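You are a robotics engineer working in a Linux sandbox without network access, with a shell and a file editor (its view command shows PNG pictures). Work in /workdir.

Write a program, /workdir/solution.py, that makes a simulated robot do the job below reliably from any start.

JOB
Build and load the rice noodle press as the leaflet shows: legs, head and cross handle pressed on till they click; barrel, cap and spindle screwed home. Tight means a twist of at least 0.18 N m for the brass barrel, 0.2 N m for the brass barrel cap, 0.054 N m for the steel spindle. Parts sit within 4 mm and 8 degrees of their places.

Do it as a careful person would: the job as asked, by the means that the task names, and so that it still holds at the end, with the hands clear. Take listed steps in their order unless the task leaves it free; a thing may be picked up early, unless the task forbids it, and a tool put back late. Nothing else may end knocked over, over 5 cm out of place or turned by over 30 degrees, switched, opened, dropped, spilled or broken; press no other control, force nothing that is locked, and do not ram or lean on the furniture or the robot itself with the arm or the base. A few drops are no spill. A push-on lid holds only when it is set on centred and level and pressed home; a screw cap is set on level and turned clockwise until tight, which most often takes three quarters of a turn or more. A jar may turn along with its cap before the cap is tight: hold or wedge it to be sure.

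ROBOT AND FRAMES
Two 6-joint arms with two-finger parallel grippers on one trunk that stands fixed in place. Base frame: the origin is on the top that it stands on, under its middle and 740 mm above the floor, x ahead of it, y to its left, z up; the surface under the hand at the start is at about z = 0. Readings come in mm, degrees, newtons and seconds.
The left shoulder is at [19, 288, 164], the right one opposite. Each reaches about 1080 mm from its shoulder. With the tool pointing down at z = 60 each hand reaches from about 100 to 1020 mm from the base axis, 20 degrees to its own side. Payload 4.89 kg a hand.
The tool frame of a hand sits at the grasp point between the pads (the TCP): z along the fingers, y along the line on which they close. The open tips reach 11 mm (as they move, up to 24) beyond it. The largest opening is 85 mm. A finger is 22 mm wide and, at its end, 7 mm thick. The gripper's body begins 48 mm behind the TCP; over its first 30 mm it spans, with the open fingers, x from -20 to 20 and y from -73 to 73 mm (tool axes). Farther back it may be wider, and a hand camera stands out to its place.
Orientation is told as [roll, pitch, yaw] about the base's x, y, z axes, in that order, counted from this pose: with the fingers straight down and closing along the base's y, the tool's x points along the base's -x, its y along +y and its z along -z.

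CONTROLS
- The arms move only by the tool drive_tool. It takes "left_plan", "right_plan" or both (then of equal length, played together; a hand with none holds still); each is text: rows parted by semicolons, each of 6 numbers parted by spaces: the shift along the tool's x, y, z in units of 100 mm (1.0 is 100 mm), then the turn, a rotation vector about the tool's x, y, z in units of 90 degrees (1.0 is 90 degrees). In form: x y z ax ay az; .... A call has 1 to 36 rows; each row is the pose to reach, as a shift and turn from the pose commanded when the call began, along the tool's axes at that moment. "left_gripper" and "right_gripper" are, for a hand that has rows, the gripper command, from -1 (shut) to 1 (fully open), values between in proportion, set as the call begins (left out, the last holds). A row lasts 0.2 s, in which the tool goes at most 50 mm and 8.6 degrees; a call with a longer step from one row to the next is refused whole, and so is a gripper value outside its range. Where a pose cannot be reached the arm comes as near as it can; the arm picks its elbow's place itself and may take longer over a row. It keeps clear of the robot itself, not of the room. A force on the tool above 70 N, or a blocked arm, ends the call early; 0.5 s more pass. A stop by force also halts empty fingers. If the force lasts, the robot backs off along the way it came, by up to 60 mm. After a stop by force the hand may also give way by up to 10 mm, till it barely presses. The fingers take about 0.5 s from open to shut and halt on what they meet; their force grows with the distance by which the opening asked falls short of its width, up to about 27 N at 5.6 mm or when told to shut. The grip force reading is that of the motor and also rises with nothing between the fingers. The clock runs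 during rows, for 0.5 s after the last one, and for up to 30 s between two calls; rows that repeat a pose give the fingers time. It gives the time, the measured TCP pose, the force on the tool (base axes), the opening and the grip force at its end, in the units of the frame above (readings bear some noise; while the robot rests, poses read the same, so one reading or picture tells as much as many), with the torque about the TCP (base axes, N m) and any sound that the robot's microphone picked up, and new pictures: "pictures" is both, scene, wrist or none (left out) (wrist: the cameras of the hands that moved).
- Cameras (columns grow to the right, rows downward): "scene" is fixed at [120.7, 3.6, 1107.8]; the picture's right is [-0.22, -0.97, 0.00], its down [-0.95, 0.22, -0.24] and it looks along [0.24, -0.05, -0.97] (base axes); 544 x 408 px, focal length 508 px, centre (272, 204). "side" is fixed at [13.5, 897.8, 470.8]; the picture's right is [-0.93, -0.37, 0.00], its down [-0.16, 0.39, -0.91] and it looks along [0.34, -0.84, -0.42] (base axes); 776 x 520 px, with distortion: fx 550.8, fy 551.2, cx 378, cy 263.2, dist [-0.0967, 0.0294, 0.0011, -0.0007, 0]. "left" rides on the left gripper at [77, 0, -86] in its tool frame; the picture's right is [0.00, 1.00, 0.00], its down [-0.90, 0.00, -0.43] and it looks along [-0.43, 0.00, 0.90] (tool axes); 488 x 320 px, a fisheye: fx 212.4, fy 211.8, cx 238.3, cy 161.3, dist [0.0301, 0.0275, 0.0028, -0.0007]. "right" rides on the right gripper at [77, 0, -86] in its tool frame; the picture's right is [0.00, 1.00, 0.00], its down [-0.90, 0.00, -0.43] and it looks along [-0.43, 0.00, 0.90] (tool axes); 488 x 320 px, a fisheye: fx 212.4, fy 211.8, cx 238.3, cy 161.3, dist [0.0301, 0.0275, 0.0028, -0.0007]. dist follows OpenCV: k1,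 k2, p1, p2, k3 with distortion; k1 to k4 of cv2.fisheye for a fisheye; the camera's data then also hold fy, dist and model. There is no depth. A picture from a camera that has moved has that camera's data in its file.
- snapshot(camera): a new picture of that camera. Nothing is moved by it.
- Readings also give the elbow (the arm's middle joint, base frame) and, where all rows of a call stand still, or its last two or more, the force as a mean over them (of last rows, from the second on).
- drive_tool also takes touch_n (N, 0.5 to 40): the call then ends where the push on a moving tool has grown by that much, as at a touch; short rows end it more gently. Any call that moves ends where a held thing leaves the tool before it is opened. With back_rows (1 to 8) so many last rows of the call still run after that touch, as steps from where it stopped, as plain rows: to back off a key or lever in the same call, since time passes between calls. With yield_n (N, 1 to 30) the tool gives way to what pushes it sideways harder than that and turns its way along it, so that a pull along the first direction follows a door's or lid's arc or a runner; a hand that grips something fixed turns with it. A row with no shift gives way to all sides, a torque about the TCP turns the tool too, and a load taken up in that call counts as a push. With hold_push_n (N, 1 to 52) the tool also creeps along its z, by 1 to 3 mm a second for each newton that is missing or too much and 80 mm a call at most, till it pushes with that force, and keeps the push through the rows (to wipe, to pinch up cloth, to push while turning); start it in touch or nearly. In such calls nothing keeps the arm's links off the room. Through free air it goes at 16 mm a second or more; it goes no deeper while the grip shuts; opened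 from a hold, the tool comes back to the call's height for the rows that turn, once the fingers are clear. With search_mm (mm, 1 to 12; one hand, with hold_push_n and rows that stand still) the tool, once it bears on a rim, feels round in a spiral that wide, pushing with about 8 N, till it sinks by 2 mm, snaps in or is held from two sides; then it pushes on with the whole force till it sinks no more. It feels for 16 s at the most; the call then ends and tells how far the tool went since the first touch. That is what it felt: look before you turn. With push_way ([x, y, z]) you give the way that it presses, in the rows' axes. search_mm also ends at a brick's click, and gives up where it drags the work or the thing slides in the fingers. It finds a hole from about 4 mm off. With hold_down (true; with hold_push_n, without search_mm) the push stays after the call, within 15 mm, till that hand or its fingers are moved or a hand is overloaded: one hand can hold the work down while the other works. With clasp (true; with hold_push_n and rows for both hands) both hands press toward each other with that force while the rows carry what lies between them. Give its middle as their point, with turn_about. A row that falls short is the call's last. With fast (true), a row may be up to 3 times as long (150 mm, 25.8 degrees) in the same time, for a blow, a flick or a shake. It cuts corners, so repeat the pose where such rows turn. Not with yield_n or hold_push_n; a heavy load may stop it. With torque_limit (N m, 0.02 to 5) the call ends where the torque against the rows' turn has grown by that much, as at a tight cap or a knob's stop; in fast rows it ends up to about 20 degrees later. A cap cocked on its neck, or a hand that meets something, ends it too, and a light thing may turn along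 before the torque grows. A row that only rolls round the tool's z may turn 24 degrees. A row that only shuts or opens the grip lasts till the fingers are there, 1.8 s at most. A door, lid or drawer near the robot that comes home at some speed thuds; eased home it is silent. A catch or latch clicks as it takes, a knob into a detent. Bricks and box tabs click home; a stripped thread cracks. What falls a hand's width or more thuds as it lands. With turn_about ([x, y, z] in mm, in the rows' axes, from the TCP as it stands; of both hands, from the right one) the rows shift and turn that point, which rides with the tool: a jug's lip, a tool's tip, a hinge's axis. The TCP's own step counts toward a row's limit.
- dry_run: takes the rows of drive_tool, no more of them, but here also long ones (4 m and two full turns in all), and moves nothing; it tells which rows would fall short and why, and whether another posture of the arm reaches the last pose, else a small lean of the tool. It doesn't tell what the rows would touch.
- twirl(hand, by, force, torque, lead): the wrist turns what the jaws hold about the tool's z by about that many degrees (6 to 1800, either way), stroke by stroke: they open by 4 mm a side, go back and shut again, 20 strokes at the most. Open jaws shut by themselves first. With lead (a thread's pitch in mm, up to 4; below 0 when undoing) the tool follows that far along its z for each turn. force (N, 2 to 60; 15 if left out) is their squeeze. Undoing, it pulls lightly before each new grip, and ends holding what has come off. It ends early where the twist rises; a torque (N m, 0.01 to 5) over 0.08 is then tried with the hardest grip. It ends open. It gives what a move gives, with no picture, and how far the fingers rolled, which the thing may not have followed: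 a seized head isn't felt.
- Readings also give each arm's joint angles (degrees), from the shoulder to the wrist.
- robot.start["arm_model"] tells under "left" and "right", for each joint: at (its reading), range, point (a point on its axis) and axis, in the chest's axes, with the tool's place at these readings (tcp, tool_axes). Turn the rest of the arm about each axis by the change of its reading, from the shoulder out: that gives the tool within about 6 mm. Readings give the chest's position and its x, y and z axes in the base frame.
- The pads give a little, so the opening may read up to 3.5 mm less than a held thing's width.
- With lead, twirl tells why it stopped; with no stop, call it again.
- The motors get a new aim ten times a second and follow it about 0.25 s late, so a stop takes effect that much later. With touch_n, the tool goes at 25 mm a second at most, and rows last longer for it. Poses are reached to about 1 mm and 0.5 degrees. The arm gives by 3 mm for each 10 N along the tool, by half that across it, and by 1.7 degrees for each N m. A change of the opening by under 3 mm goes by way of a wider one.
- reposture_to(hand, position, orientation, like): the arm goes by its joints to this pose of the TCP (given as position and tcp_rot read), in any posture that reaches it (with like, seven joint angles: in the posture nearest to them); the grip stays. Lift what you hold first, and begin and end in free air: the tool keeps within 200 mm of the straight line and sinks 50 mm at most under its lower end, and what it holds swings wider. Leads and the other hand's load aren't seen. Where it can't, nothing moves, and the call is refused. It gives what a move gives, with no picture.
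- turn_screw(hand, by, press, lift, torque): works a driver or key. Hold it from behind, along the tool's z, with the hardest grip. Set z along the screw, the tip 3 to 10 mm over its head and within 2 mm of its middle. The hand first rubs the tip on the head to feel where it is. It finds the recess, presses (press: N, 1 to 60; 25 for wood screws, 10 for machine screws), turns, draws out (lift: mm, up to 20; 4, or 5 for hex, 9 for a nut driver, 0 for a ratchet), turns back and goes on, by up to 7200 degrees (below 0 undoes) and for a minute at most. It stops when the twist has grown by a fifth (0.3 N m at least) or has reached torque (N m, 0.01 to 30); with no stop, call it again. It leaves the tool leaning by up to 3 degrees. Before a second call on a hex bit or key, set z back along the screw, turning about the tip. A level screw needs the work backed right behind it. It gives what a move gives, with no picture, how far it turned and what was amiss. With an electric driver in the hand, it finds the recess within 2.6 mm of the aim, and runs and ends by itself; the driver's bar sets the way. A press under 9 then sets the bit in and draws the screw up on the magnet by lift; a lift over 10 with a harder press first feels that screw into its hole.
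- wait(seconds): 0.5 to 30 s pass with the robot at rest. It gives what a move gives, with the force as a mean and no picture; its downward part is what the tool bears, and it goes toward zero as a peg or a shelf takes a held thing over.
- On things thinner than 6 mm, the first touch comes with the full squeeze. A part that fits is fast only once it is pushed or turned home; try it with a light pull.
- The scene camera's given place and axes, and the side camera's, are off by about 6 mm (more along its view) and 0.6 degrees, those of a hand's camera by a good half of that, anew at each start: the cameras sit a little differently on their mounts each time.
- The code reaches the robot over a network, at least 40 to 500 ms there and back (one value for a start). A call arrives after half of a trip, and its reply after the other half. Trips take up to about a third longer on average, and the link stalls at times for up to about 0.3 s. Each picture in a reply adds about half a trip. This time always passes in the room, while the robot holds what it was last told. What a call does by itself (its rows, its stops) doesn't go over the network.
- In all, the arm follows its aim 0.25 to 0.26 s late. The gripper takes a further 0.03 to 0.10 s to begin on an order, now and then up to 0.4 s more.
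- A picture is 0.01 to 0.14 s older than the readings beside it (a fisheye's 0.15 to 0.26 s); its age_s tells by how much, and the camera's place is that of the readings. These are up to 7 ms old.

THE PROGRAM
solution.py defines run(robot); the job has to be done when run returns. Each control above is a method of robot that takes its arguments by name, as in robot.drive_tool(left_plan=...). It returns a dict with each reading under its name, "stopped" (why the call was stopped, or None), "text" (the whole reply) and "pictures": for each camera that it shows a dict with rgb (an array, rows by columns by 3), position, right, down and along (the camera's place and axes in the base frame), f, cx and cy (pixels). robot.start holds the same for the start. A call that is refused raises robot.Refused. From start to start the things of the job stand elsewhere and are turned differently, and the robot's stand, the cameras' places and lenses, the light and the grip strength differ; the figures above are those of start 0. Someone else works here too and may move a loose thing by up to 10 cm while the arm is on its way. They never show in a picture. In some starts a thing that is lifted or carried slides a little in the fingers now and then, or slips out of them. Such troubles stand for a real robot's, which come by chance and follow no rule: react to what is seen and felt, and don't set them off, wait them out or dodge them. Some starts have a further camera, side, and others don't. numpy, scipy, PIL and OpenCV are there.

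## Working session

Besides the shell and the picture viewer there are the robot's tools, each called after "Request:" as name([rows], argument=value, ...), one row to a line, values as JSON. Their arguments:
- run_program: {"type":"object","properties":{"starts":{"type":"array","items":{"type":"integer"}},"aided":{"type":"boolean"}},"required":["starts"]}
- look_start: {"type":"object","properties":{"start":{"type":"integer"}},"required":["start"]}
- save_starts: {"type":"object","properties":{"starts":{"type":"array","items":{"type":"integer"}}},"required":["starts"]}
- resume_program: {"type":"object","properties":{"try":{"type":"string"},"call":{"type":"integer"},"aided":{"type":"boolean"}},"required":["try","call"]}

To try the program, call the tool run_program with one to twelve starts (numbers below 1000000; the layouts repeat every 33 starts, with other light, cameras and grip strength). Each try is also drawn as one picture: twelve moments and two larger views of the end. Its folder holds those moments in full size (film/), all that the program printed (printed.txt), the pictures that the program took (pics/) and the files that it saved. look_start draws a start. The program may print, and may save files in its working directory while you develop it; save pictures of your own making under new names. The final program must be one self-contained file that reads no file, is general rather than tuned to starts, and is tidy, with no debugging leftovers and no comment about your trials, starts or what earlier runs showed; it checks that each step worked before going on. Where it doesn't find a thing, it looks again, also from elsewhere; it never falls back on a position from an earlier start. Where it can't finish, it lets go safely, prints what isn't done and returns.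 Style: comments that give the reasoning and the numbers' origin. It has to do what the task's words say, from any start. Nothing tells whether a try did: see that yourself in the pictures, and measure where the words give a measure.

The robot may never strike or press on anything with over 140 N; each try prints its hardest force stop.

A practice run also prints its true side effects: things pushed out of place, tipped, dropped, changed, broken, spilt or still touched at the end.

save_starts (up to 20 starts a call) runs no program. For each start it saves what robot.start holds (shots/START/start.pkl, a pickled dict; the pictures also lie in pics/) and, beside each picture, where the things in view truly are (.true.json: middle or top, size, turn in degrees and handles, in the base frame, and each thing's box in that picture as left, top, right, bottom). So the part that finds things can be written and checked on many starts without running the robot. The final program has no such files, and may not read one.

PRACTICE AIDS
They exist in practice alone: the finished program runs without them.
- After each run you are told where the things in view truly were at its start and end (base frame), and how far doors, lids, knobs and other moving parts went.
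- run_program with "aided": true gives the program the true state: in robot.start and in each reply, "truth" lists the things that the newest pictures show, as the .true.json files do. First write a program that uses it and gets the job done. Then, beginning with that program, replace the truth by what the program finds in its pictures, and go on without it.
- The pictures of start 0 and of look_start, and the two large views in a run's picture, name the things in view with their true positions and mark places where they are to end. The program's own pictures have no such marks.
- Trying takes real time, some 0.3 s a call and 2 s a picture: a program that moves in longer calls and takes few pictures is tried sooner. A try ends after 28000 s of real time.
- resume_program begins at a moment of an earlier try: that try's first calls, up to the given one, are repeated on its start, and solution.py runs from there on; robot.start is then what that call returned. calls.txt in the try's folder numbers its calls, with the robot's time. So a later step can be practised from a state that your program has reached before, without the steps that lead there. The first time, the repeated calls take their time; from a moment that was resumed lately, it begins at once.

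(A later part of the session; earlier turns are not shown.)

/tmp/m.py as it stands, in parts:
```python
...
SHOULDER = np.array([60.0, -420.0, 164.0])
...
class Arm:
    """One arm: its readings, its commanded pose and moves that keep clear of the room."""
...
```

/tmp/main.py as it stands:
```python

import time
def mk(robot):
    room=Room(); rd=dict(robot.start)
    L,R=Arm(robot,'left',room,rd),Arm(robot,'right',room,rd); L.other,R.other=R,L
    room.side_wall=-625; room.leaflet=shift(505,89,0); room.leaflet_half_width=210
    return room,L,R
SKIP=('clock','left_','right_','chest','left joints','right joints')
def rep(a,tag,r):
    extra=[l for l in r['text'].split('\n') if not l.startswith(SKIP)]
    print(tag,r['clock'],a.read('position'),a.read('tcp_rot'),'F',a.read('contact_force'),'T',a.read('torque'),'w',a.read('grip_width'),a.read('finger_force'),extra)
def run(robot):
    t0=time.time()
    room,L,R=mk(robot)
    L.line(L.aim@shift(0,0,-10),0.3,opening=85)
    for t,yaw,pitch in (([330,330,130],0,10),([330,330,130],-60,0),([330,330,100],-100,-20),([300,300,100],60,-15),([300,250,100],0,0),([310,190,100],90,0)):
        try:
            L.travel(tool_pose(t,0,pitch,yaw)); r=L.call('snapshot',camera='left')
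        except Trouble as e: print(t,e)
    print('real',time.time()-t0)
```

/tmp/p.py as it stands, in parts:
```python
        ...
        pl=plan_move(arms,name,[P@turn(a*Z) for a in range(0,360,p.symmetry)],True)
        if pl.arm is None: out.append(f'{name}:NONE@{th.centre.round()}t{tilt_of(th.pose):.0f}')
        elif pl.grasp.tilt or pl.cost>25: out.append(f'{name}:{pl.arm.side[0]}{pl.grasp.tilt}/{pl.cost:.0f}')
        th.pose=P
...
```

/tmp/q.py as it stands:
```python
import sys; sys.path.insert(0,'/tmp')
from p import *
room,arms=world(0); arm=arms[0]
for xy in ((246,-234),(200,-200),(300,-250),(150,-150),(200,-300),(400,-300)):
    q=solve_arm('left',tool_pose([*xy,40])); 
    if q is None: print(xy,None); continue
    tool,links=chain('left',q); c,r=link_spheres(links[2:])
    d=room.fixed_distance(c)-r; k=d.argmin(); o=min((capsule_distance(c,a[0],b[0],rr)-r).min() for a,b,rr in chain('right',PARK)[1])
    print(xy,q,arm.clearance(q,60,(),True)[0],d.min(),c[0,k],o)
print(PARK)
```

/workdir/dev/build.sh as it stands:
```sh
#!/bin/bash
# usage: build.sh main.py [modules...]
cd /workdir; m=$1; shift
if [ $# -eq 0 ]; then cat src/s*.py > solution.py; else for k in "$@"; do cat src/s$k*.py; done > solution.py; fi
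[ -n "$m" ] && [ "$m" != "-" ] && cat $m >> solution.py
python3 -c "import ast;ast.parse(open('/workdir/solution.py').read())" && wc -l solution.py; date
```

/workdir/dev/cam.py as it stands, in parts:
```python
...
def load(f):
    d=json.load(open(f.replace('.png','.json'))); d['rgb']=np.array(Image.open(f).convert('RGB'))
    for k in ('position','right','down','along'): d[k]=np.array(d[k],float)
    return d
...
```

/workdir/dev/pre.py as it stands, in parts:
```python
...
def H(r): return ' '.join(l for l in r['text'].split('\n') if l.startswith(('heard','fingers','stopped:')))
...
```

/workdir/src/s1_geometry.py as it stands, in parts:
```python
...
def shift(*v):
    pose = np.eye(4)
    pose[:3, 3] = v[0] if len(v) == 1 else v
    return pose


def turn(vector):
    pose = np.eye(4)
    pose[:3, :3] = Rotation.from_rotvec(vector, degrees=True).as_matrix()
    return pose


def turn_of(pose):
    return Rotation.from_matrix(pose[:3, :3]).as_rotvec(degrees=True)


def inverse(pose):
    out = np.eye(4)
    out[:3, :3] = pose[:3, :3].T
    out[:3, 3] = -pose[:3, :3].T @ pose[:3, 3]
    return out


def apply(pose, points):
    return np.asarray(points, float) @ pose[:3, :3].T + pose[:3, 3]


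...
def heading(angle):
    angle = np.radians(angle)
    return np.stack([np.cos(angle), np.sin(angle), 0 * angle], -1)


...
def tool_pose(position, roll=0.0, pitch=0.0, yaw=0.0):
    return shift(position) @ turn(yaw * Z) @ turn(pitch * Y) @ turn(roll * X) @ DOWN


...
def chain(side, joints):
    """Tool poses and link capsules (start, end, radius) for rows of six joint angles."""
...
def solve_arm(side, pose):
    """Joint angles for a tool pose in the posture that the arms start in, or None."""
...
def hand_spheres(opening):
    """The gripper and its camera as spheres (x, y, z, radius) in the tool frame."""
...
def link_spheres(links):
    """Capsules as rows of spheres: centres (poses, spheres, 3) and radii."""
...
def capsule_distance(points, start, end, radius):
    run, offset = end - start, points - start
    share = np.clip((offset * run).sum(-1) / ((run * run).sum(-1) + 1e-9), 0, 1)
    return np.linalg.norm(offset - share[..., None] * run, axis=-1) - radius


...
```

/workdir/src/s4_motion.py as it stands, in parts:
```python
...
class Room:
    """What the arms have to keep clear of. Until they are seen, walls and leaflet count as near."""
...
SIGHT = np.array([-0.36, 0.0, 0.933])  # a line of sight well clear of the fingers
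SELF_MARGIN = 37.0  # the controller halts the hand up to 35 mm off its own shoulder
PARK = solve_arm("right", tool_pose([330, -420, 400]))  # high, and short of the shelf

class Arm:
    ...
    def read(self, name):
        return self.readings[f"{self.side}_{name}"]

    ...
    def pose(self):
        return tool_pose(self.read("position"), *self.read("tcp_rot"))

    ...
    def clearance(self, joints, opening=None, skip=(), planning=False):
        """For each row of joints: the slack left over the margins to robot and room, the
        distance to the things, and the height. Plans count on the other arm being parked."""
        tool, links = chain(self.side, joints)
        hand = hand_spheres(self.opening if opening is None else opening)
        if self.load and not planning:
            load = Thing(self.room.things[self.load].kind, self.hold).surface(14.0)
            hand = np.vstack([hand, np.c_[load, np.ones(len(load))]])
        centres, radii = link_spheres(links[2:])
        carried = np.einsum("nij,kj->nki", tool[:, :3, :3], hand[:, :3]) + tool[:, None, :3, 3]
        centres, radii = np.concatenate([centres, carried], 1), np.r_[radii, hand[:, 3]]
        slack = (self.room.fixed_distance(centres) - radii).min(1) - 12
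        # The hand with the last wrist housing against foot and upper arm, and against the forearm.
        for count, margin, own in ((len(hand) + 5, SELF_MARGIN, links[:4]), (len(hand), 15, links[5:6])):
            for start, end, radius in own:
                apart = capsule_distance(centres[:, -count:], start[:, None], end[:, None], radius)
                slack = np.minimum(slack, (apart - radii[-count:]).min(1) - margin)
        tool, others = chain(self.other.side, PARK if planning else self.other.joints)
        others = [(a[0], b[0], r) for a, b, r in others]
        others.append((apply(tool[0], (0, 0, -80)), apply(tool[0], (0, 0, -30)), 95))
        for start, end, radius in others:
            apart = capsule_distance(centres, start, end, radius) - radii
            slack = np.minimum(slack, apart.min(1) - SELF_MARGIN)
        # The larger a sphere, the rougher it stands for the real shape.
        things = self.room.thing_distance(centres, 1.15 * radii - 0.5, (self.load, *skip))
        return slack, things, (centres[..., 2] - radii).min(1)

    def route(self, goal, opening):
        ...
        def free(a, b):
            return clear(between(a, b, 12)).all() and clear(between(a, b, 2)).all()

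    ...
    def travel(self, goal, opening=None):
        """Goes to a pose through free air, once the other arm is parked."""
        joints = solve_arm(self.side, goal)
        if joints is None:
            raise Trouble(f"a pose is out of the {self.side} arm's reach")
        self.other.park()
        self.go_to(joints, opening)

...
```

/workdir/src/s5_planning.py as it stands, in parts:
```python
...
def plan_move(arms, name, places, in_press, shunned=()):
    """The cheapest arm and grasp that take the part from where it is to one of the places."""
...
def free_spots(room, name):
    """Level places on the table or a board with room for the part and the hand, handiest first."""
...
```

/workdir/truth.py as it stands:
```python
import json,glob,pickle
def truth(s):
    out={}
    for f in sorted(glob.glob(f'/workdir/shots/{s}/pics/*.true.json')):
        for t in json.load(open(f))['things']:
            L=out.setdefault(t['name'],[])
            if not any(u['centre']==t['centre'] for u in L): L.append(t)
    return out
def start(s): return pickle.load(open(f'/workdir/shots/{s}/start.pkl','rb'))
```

```bash
cd /workdir && sed -i 's/^PARK = .*/PARK = solve_arm("right", tool_pose([290, -410, 540]))  # high, and short of the shelf/' src/s4_motion.py && sed -i 's/^        if pl.arm is None: out/        if pl.arm is None: out/' /tmp/p.py && (OMP_NUM_THREADS=1 python3 /tmp/p.py 0 17 > /tmp/o1 2>&1 & OMP_NUM_THREADS=1 python3 /tmp/p.py 17 33 >/tmp/o2 2>&1; wait; cat /tmp/o1 /tmp/o2); python3 /tmp/q.py | tail -7
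```

```text
0 5s head:l15/33 piston:r15/21 cap:r15/34
1 6s disc:r15/26 dough:r45/66 piston:r75/92
2 6s head:l30/39 barrel:r30/36 dough:r45/64 cap:r0/27
3 5s head:l30/37 piston:r75/98 cap:r-15/56
4 4s head:l15/26 dough:r15/23 cap:r-30/79
5 4s head:l-15/37 dough:r30/50 cap:r0/26 spindle:r15/18
6 4s head:l-15/39 cap:l0/40 spindle:r15/18
7 9s dish:l0/26 head:l15/27 disc:r15/18 barrel:NONE@[  91. -302.   34.]t0 cap:l-15/46
8 8s head:l15/25 barrel:l90/134 piston:r45/57
9 7s head:l30/43 barrel:l-15/29 piston:r30/37 cap:r15/41 spindle:r30/43
10 4s head:l15/19 piston:r45/61 spindle:r30/40
11 8s head:l15/30 disc:r15/26 dough:r-45/90 piston:r15/25 cap:r45/86
12 5s head:l15/28 piston:r30/41 cap:r15/49
13 4s head:l30/45 barrel:r45/62 piston:r30/37 spindle:l-15/29
Traceback (most recent call last):
  File "/tmp/p.py", line 23, in <module>
    room,arms=world(s); out=[]; t0=time.time()
              ~~~~~^^^
  File "/tmp/p.py", line 19, in world
    room.right_edge=min(-560,room.things['right board'].pose[1,3]-330); room.left_edge=room.right_edge+1205
                             ~~~~~~~~~~~^^^^^^^^^^^^^^^
KeyError: 'right board'
17 4s head:l30/37 barrel:r15/30
18 6s head:l15/24 barrel:r-45/58 piston:r15/19 spindle:r30/36
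19 6s head:l15/21 barrel:r15/23 dough:l15/33 spindle:r45/54
20 6s dish:l0/27 head:l30/37 piston:r30/40 spindle:r75/91
21 6s head:l30/37 dough:r45/61 piston:r30/38
22 7s disc:r15/21 barrel:r30/45 dough:r15/34 piston:r60/85
23 5s head:l15/26 dough:r15/23 piston:r45/57
24 8s head:l45/80 barrel:r-45/58 dough:r15/31 piston:r45/57 spindle:r-15/32
25 7s dish:l0/25 head:l30/45 barrel:r45/70 dough:r-15/40 handle:r15/29
26 7s head:l15/36 dough:r75/114 piston:r15/31 spindle:r15/18
27 4s spindle:r30/38
28 5s head:l30/47 dough:r15/36 spindle:r30/45 handle:r15/30
29 4s disc:r15/18 dough:NONE@[ 169. -354.   17.]t0 piston:NONE@[ 164. -480.   13.]t0 spindle:r15/26
30 4s head:l15/20 barrel:r30/45 cap:r30/62
31 4s head:l15/21 piston:NONE@[ 186. -378.   13.]t0
32 3s head:l30/37 dough:r-30/61
(246, -234) [ 62.76  35.6   89.88 125.49  90.    62.76] [-56.01] 102.31466159245204 [ 42.56 132.74 509.56] 11.854220764942497
(200, -200) [ 65.11  30.73  98.38 129.12  90.    65.11] [-35.51] 111.2497732372124 [ 18.08 161.11 529.31] 1.4907630464852843
(300, -250) [ 59.44  39.22  83.38 122.61  90.    59.44] [-31.83] 107.78454793928188 [ 70.06 113.84 493.24] 56.70047757874664
(150, -150) [ 67.6   24.46 108.84 133.3   90.    67.6 ] [-1.18] 84.37869879801482 [108.08 -48.3  282.  ] 36.2210354109547
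(200, -300) [ 68.47  41.8   78.67 120.48  90.    68.47] [-98.37] 65.85745244879382 [ 27.22 102.52 480.81] -45.604392335428855
(400, -300) [ 55.03  49.91  63.49 113.4   90.    55.03] [57.79] 123.26158362690177 [ 91.84 133.68 376.88] 135.3347833199673
[-33.11 -30.24  80.46  50.22  90.   -33.11]
```

```bash
cd /workdir && cat > dev/main_dry.py <<'E'
import pickle
def run(robot):
    room=Room(); rd=dict(robot.start); rd['clicked']=0
    L,R=Arm(robot,'left',room,rd),Arm(robot,'right',room,rd); L.other,R.other=R,L
    room.right_edge=-700
    R.travel(tool_pose([380,-400,230],0,20,0),56)
    rng=np.random.default_rng(int(abs(robot.start['left_position'][0])*10)); out=[]
    while len(out)<260:
        r=rng.uniform(105,190); b=rng.uniform(-40,85); tilt=rng.choice([30,45,60,75]); off=rng.uniform(-70,70); flip=rng.choice([0,0,180])
        T=tool_pose(SHOULDER*[1,1,0]+r*heading(b)+Z*rng.uniform(18,50),0,tilt,b+off)@turn(flip*Z)@shift(0,0,-17)
        q=solve_arm('right',T); H=T@shift(0,0,-70)
        if q is None or solve_arm('right',H) is None: continue
        sl,_,h=R.clearance(q,56)
        if h[0]<1 or not -36<sl[0]<10: continue
        rows=[np.r_[s[:3,3]/100,turn_of(s)/90] for s in (inverse(R.aim)@P for P in (shift(0,0,60)@H@shift(0,0,-60),H,T))]
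        try: t=robot.dry_run(right_plan='; '.join(' '.join(f'{v:.5f}' for v in r_) for r_ in rows))['text']
        except robot.Refused as e: t='REF '+str(e)
        out.append((T,t))
    pickle.dump(out,open('dry.pkl','wb'))
E
dev/build.sh dev/main_dry.py 1 2 3 4
```

```text
1143 solution.py
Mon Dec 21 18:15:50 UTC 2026
```

Request:
run_program(starts=[1,22])

```text
start 1: the program crashed; ended at 0 s after 0 calls; force stops 0; side effects: none; picture: runs/025_start1/film.png
truly, at the start (base frame, mm): noodle press base middle [312.0, -130.0, 11.0], turned -81.0 degrees; noodle dish middle [333.0, 71.0, 21.0], turned -54.0 degrees; pierced brass disc middle [238.0, -300.0, 23.0], turned -90.0 degrees; rice dough roll middle [179.0, -369.0, 17.0], turned -176.0 degrees; wooden piston middle [189.0, -481.0, 21.0], turned 35.0 degrees; steel leg middle [427.0, 215.0, 50.0], turned -91.0 degrees; steel leg middle [426.0, 145.0, 50.0], turned -91.0 degrees; steel leg middle [425.0, 75.0, 50.0], turned -91.0 degrees; three-armed press head middle [170.0, 89.0, 17.0], turned -173.0 degrees; brass barrel middle [392.0, -502.0, 46.0], turned 102.0 degrees; brass barrel cap middle [412.0, -337.0, 23.0], turned -115.0 degrees; steel spindle middle [464.0, -506.0, 32.0], turned -32.0 degrees; cross handle middle [323.0, -445.0, 27.0], turned -90.0 degrees; press barrel board middle [328.0, -390.0, 17.0], turned -90.0 degrees; noodle press leaflet middle [614.0, -111.0, 133.0], turned -92.0 degrees; press frame board middle [336.0, 166.0, 12.0], turned -91.0 degrees
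truly, at the end (base frame, mm): noodle press base middle [312.0, -130.0, 11.0], turned -81.0 degrees; noodle dish middle [333.0, 71.0, 21.0], turned -54.0 degrees; pierced brass disc middle [238.0, -300.0, 23.0], turned -90.0 degrees; rice dough roll middle [179.0, -369.0, 17.0], turned -176.0 degrees; wooden piston middle [189.0, -481.0, 21.0], turned 35.0 degrees; steel leg middle [427.0, 215.0, 50.0], turned -91.0 degrees; steel leg middle [426.0, 145.0, 50.0], turned -91.0 degrees; steel leg middle [425.0, 75.0, 50.0], turned -91.0 degrees; three-armed press head middle [170.0, 89.0, 17.0], turned -173.0 degrees; brass barrel middle [392.0, -502.0, 46.0], turned 102.0 degrees; brass barrel cap middle [412.0, -337.0, 23.0], turned -115.0 degrees; steel spindle middle [464.0, -506.0, 32.0], turned -32.0 degrees; cross handle middle [323.0, -445.0, 27.0], turned -90.0 degrees; press barrel board middle [328.0, -390.0, 17.0], turned -90.0 degrees; noodle press leaflet middle [614.0, -111.0, 133.0], turned -92.0 degrees; press frame board middle [336.0, 166.0, 12.0], turned -91.0 degrees
Traceback (most recent call last):
  File "solution.py", line 1130, in run
    R.travel(tool_pose([380,-400,230],0,20,0),56)
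    ~~~~~~~~^^^^^^^^^^^^^^^^^^^^^^^^^^^^^^^^^^^^^
  File "solution.py", line 1070, in travel
    self.other.park()
    ~~~~~~~~~~~~~~~^^
  File "solution.py", line 1075, in park
    self.go_to(PARK)
    ~~~~~~~~~~^^^^^^
  File "solution.py", line 1059, in go_to
    way = self.route(joints, self.opening if opening is None else max(opening, self.opening))
  File "solution.py", line 1003, in route
    from_start += [via] * first
                  ~~~~~~^~~~~~~
TypeError: can't multiply sequence by non-int of type 'numpy.bool'

start 22: the program crashed; ended at 0 s after 0 calls; force stops 0; side effects: none; picture: runs/025_start22/film.png
truly, at the start (base frame, mm): noodle press base middle [319.0, -76.0, 11.0], turned -83.0 degrees; noodle dish middle [331.0, 140.0, 21.0], turned 77.0 degrees; pierced brass disc middle [234.0, -264.0, 23.0], turned -82.0 degrees; rice dough roll middle [251.0, -392.0, 29.0], turned 29.0 degrees; wooden piston middle [211.0, -463.0, 22.0], turned -61.0 degrees; steel leg middle [421.0, 275.0, 50.0], turned -97.0 degrees; steel leg middle [413.0, 206.0, 50.0], turned -97.0 degrees; steel leg middle [404.0, 136.0, 50.0], turned -97.0 degrees; three-armed press head middle [468.0, 385.0, 20.0], turned -20.0 degrees; brass barrel middle [138.0, -297.0, 34.0], turned -100.0 degrees; brass barrel cap middle [493.0, -431.0, 19.0], turned 146.0 degrees; steel spindle middle [391.0, -392.0, 44.0], turned -18.0 degrees; cross handle middle [338.0, -396.0, 27.0], turned -82.0 degrees; noodle press leaflet middle [630.0, -96.0, 133.0], turned -85.0 degrees; press barrel board middle [335.0, -341.0, 17.0], turned -82.0 degrees; press frame board middle [326.0, 237.0, 12.0], turned -97.0 degrees
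truly, at the end (base frame, mm): noodle press base middle [319.0, -76.0, 11.0], turned -83.0 degrees; noodle dish middle [331.0, 140.0, 21.0], turned 77.0 degrees; pierced brass disc middle [234.0, -264.0, 23.0], turned -82.0 degrees; rice dough roll middle [251.0, -392.0, 29.0], turned 29.0 degrees; wooden piston middle [211.0, -463.0, 22.0], turned -61.0 degrees; steel leg middle [421.0, 275.0, 50.0], turned -97.0 degrees; steel leg middle [413.0, 206.0, 50.0], turned -97.0 degrees; steel leg middle [404.0, 136.0, 50.0], turned -97.0 degrees; three-armed press head middle [468.0, 385.0, 20.0], turned -20.0 degrees; brass barrel middle [138.0, -297.0, 34.0], turned -100.0 degrees; brass barrel cap middle [493.0, -431.0, 19.0], turned 146.0 degrees; steel spindle middle [391.0, -392.0, 44.0], turned -18.0 degrees; cross handle middle [338.0, -396.0, 27.0], turned -82.0 degrees; noodle press leaflet middle [630.0, -96.0, 133.0], turned -85.0 degrees; press barrel board middle [335.0, -341.0, 17.0], turned -82.0 degrees; press frame board middle [326.0, 237.0, 12.0], turned -97.0 degrees
Traceback (most recent call last):
  File "solution.py", line 1130, in run
    R.travel(tool_pose([380,-400,230],0,20,0),56)
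    ~~~~~~~~^^^^^^^^^^^^^^^^^^^^^^^^^^^^^^^^^^^^^
  File "solution.py", line 1070, in travel
    self.other.park()
    ~~~~~~~~~~~~~~~^^
  File "solution.py", line 1075, in park
    self.go_to(PARK)
    ~~~~~~~~~~^^^^^^
  File "solution.py", line 1059, in go_to
    way = self.route(joints, self.opening if opening is None else max(opening, self.opening))
  File "solution.py", line 1003, in route
    from_start += [via] * first
                  ~~~~~~^~~~~~~
TypeError: can't multiply sequence by non-int of type 'numpy.bool'
```

```bash
cd /workdir && sed -i 's/return clear(between(a, b, 12)).all() and clear(between(a, b, 2)).all()/return all(clear(between(a, b, step)).all() for step in (12, 2))/' src/s4_motion.py && dev/build.sh dev/main_dry.py 1 2 3 4
```

```text
1143 solution.py
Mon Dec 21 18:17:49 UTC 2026
```

Request:
run_program(starts=[22])

```text
start 22: the program ran to its end; ended at 32 s after 262 calls; force stops 0; side effects: none; picture: runs/026_start22/film.png
truly, at the start (base frame, mm): noodle press base middle [319.0, -76.0, 11.0], turned -83.0 degrees; noodle dish middle [331.0, 140.0, 21.0], turned 77.0 degrees; pierced brass disc middle [234.0, -264.0, 23.0], turned -82.0 degrees; rice dough roll middle [251.0, -392.0, 29.0], turned 29.0 degrees; wooden piston middle [211.0, -463.0, 22.0], turned -61.0 degrees; steel leg middle [421.0, 275.0, 50.0], turned -97.0 degrees; steel leg middle [413.0, 206.0, 50.0], turned -97.0 degrees; steel leg middle [404.0, 136.0, 50.0], turned -97.0 degrees; three-armed press head middle [468.0, 385.0, 20.0], turned -20.0 degrees; brass barrel middle [138.0, -297.0, 34.0], turned -100.0 degrees; brass barrel cap middle [493.0, -431.0, 19.0], turned 146.0 degrees; steel spindle middle [391.0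, -392.0, 44.0], turned -18.0 degrees; cross handle middle [338.0, -396.0, 27.0], turned -82.0 degrees; noodle press leaflet middle [630.0, -96.0, 133.0], turned -85.0 degrees; press barrel board middle [335.0, -341.0, 17.0], turned -82.0 degrees; press frame board middle [326.0, 237.0, 12.0], turned -97.0 degrees
truly, at the end (base frame, mm): noodle press base middle [319.0, -76.0, 11.0], turned -83.0 degrees; noodle dish middle [331.0, 140.0, 21.0], turned 77.0 degrees; pierced brass disc middle [234.0, -264.0, 23.0], turned -82.0 degrees; rice dough roll middle [251.0, -392.0, 29.0], turned 29.0 degrees; wooden piston middle [211.0, -463.0, 22.0], turned -61.0 degrees; steel leg middle [421.0, 275.0, 50.0], turned -97.0 degrees; steel leg middle [413.0, 206.0, 50.0], turned -97.0 degrees; steel leg middle [404.0, 136.0, 50.0], turned -97.0 degrees; three-armed press head middle [468.0, 385.0, 20.0], turned -20.0 degrees; brass barrel middle [138.0, -297.0, 34.0], turned -100.0 degrees; brass barrel cap middle [493.0, -431.0, 19.0], turned 146.0 degrees; steel spindle middle [391.0, -392.0, 44.0], turned -18.0 degrees; cross handle middle [338.0, -396.0, 27.0], turned -82.0 degrees; press barrel board middle [335.0, -341.0, 17.0], turned -82.0 degrees; noodle press leaflet middle [630.0, -96.0, 133.0], turned -85.0 degrees
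```

```bash
cd /workdir && cat > /tmp/q.py <<'E'
import sys,re,collections; sys.path.insert(0,'/tmp')
from p import *
D=pickle.load(open('/workdir/runs/026_start22/dry.pkl','rb'))
print(collections.Counter(re.sub(r'[0-9.]+','N',t)[:230] for T,t in D).most_common(5))
rows=[]
for T,t in D:
    q=solve_arm('right',T); tool,links=chain('right',q); hand=hand_spheres(56); c,r=link_spheres(links[2:]); c=np.vstack([c[0][-5:],apply(T,hand[:,:3])]); r=np.r_[r[-5:],hand[:,3]]
    d=[(capsule_distance(c,a[0],b[0],rr)-r) for a,b,rr in links[:4]]
    ok='row' not in t.split('\n')[0] or 'every row' in t
    m=re.search(r'row 3[^)]*short by ([0-9.]+) mm',t)
    rows.append((ok,[x.min() for x in d],[r[x.argmin()] for x in d],q[2],float(m[1]) if m else 0,t))
print(sum(r[0] for r in rows),len(rows))
for k in range(4):
    sel=[r for r in rows if np.argmin(r[1])==k or (k>0 and np.argmin(r[1][1:])==k-1 and r[1][0]>25)]
    print('link',k,'ok',sorted(round(r[1][k]) for r in sel if r[0])); print('    bad',sorted((round(r[1][k]),int(r[2][k]),int(r[4])) for r in sel if not r[0]))
E
python3 /tmp/q.py
```

```text
[('every row is in reach', 174), ("right hand would fall short: row N (row N: the arm would meet the robot's body; short by N mm and N degrees; no clear posture reaches the last pose from here)", 28), ("right hand would fall short: row N (row N: the arm would meet the robot's body; short by N mm and N degrees; no clear posture reaches the last pose from here; it does with the tool turned by [-N, N, N] degrees about the base axes)", 13), ("right hand would fall short: row N (row N: the arm would meet the robot's body; short by N mm and N degrees; no clear posture reaches the last pose from here; it does with the tool turned by [N, N, -N] degrees about the base axes)", 12), ('right hand would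 fall short: row N, N, N (row N: joint N at its end (N is at the shoulder); short by N mm and N degrees; another posture of the arm reaches the last pose)', 8)]
174 260
link 0 ok [20, 21, 22, 24, 25, 26, 26, 26, 27, 27, 27, 27, 27, 27, 28, 28, 29, 29, 29, 29, 29, 30, 30, 30, 30, 30, 31, 31, 31, 31, 31, 31, 31, 31, 32, 32, 32, 32, 32, 33, 33, 33, 34, 34, 34, 34, 34, 35, 35, 35, 35, 35, 35, 35, 36, 36, 36, 36, 36, 37, 37, 37, 38, 38, 38, 38, 39, 39, 39, 39, 40, 40, 40, 40, 40, 40, 40, 41, 41, 41, 41, 42, 42, 43, 43, 43, 44, 44, 44, 44, 45, 45, 45, 45, 46, 46, 46, 47, 47, 47, 49, 50, 50, 51, 52, 56, 57, 58, 62, 62, 65, 66, 68, 68, 69, 69, 70, 70, 71, 72, 77, 77, 78, 81, 83, 84, 85, 85, 85, 87, 89, 90, 93, 100, 106, 109]
    bad [(2, 3, 30), (3, 3, 19), (6, 3, 32), (6, 3, 36), (7, 3, 34), (9, 3, 27), (9, 3, 31), (10, 3, 0), (10, 3, 13), (11, 3, 7), (11, 3, 20), (12, 3, 9), (12, 3, 23), (12, 3, 27), (12, 3, 30), (13, 3, 0), (13, 3, 26), (13, 3, 28), (14, 3, 0), (14, 3, 19), (14, 3, 19), (15, 3, 20), (15, 3, 27), (16, 3, 22), (17, 3, 0), (17, 3, 14), (17, 3, 22), (19, 3, 9), (19, 3, 10), (19, 3, 10), (19, 3, 16), (19, 3, 17), (19, 3, 24), (19, 3, 25), (19, 3, 32), (20, 3, 12), (20, 3, 16), (21, 3, 0), (21, 3, 7), (21, 3, 21), (22, 3, 4), (23, 3, 10), (23, 3, 13), (23, 3, 15), (24, 3, 4), (24, 3, 6), (24, 3, 8), (24, 3, 10), (24, 3, 12), (24, 3, 13), (26, 3, 9), (27, 3, 0), (28, 3, 0), (28, 3, 6), (29, 3, 0), (30, 3, 4), (31, 3, 6), (32, 3, 0), (34, 3, 0), (35, 3, 0), (37, 3, 0), (39, 3, 0), (42, 3, 0), (44, 3, 0), (46, 3, 0), (50, 3, 0), (71, 3, 0), (73, 3, 0), (78, 3, 0), (88, 3, 0)]
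link 1 ok [38, 38, 40, 40, 41, 42, 43, 43, 43, 44, 44, 44, 46, 46, 47, 47, 48, 48, 49, 49, 49, 49, 49, 50, 50, 50, 51, 51, 51, 51, 52, 52, 52, 52, 52, 52, 52, 53, 53, 53, 53, 53, 54, 55, 55, 55, 55, 56, 56, 56, 56, 56, 58, 58, 58, 58, 59, 59, 59, 59, 59, 61, 61, 61, 61, 61, 61, 62, 62, 62, 63, 63, 64, 64, 65, 65, 67, 67, 70, 71, 72, 73, 79, 81, 82, 83, 84, 84, 87, 88, 88, 88, 89, 91, 92, 95, 96, 97, 98, 99, 101, 103, 104, 105, 106, 106, 107, 118, 119, 123]
    bad [(40, 3, 6), (41, 3, 0), (42, 3, 9), (44, 3, 6), (45, 3, 0), (47, 3, 0), (49, 3, 0), (63, 3, 0), (64, 3, 0), (67, 3, 0), (86, 3, 0), (89, 3, 0), (93, 3, 0), (108, 3, 0)]
link 2 ok [11, 16, 21, 22, 23, 24, 25, 25, 26, 27, 28, 29, 29, 29, 30, 31, 31, 32, 32, 32, 33, 34, 34, 34, 35, 35, 35, 35, 37, 37, 37, 38, 39, 39, 40, 40, 42, 42, 42, 42, 44, 44, 45, 45, 46, 46, 46, 46, 46, 47, 47, 47, 48, 49, 49, 54, 54, 54, 57, 78]
    bad [(1, 21, 24), (2, 21, 34), (3, 21, 28), (3, 40, 0), (4, 21, 23), (6, 21, 20), (6, 21, 25), (6, 21, 36), (9, 21, 17), (11, 21, 14), (12, 21, 7), (15, 21, 7), (15, 21, 7), (15, 21, 10), (17, 21, 6), (18, 21, 7), (32, 20, 4), (45, 20, 0), (47, 40, 0), (50, 20, 0), (53, 20, 0), (56, 20, 0)]
link 3 ok []
    bad []
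```

```bash
cd /workdir && python3 - <<'E'
s=open('/workdir/src/s4_motion.py').read()
a=s.index("        # The hand with the last wrist housing"); b=s.index("        tool, others = chain(self.other")
s=s[:a]+'''        for link, margin in OWN_MARGINS.items():
            start, end, radius = links[link]
            count = len(hand) + 5 * (link < 5)  # with the last wrist housing, which ends the links
            apart = capsule_distance(centres[:, -count:], start[:, None], end[:, None], radius)
            slack = np.minimum(slack, (apart - radii[-count:]).min(1) - margin)
'''+s[b:]
s=s.replace("SELF_MARGIN = 37.0  # the controller halts the hand up to 35 mm off its own shoulder\n",'''# The controller halts the hand some way off the robot; by dry_run, these margins to the foot,
# column, shoulder, upper arm and forearm, and to the other arm, keep out of that zone.
OWN_MARGINS, OTHER_MARGIN = {0: 28, 1: 37, 2: 27, 3: 35, 5: 15}, 37
''').replace("apart.min(1) - SELF_MARGIN","apart.min(1) - OTHER_MARGIN")
open('/workdir/src/s4_motion.py','w').write(s)
s=open('/tmp/p.py').read()
s=s.replace("room.things['right board'].pose[1,3]-330","room.things['base'].pose[1,3]-600")
s=s.replace("        if pl.arm is None: out.append(","""        if pl.arm is None:
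            sp=free_spots(room,name)[0]; p2=plan_move(arms,name,[shift(sp)@turn(a*Z) for a in range(0,360,15)],False); out.append(f'stage{sp} {p2.arm and p2.arm.side} {p2.grasp}')
        if pl.arm is None: out.append(""").replace("pl.grasp.tilt or pl.cost>25","pl.cost>55")
open('/tmp/p.py','w').write(s)
E
(OMP_NUM_THREADS=1 python3 /tmp/p.py 0 17 > /tmp/o1 2>&1 & OMP_NUM_THREADS=1 python3 /tmp/p.py 17 33 >/tmp/o2 2>&1; wait; cat /tmp/o1 /tmp/o2 | grep ':')
```

```text
1 8s dough:r-30/61 piston:r60/87
2 5s dough:r-30/59
3 6s piston:r60/88
4 5s cap:r-30/77
7 9s barrel:r60/78
8 9s barrel:l90/134 piston:r45/57
11 8s dough:r-30/74 cap:r-30/78
13 6s barrel:r45/62
14 5s piston:r45/56
16 4s piston:r45/70
18 6s barrel:r-45/58
20 9s spindle:r75/106
21 6s dough:r-30/58
22 7s piston:r60/78
23 5s piston:r45/59
24 8s head:l45/71 barrel:r-45/58 piston:r45/57
25 6s barrel:r45/56
26 7s dough:r75/114
29 6s dough:r-30/70 piston:r45/67
30 6s cap:r30/62
31 6s piston:r45/78
32 5s dough:r-30/57
```

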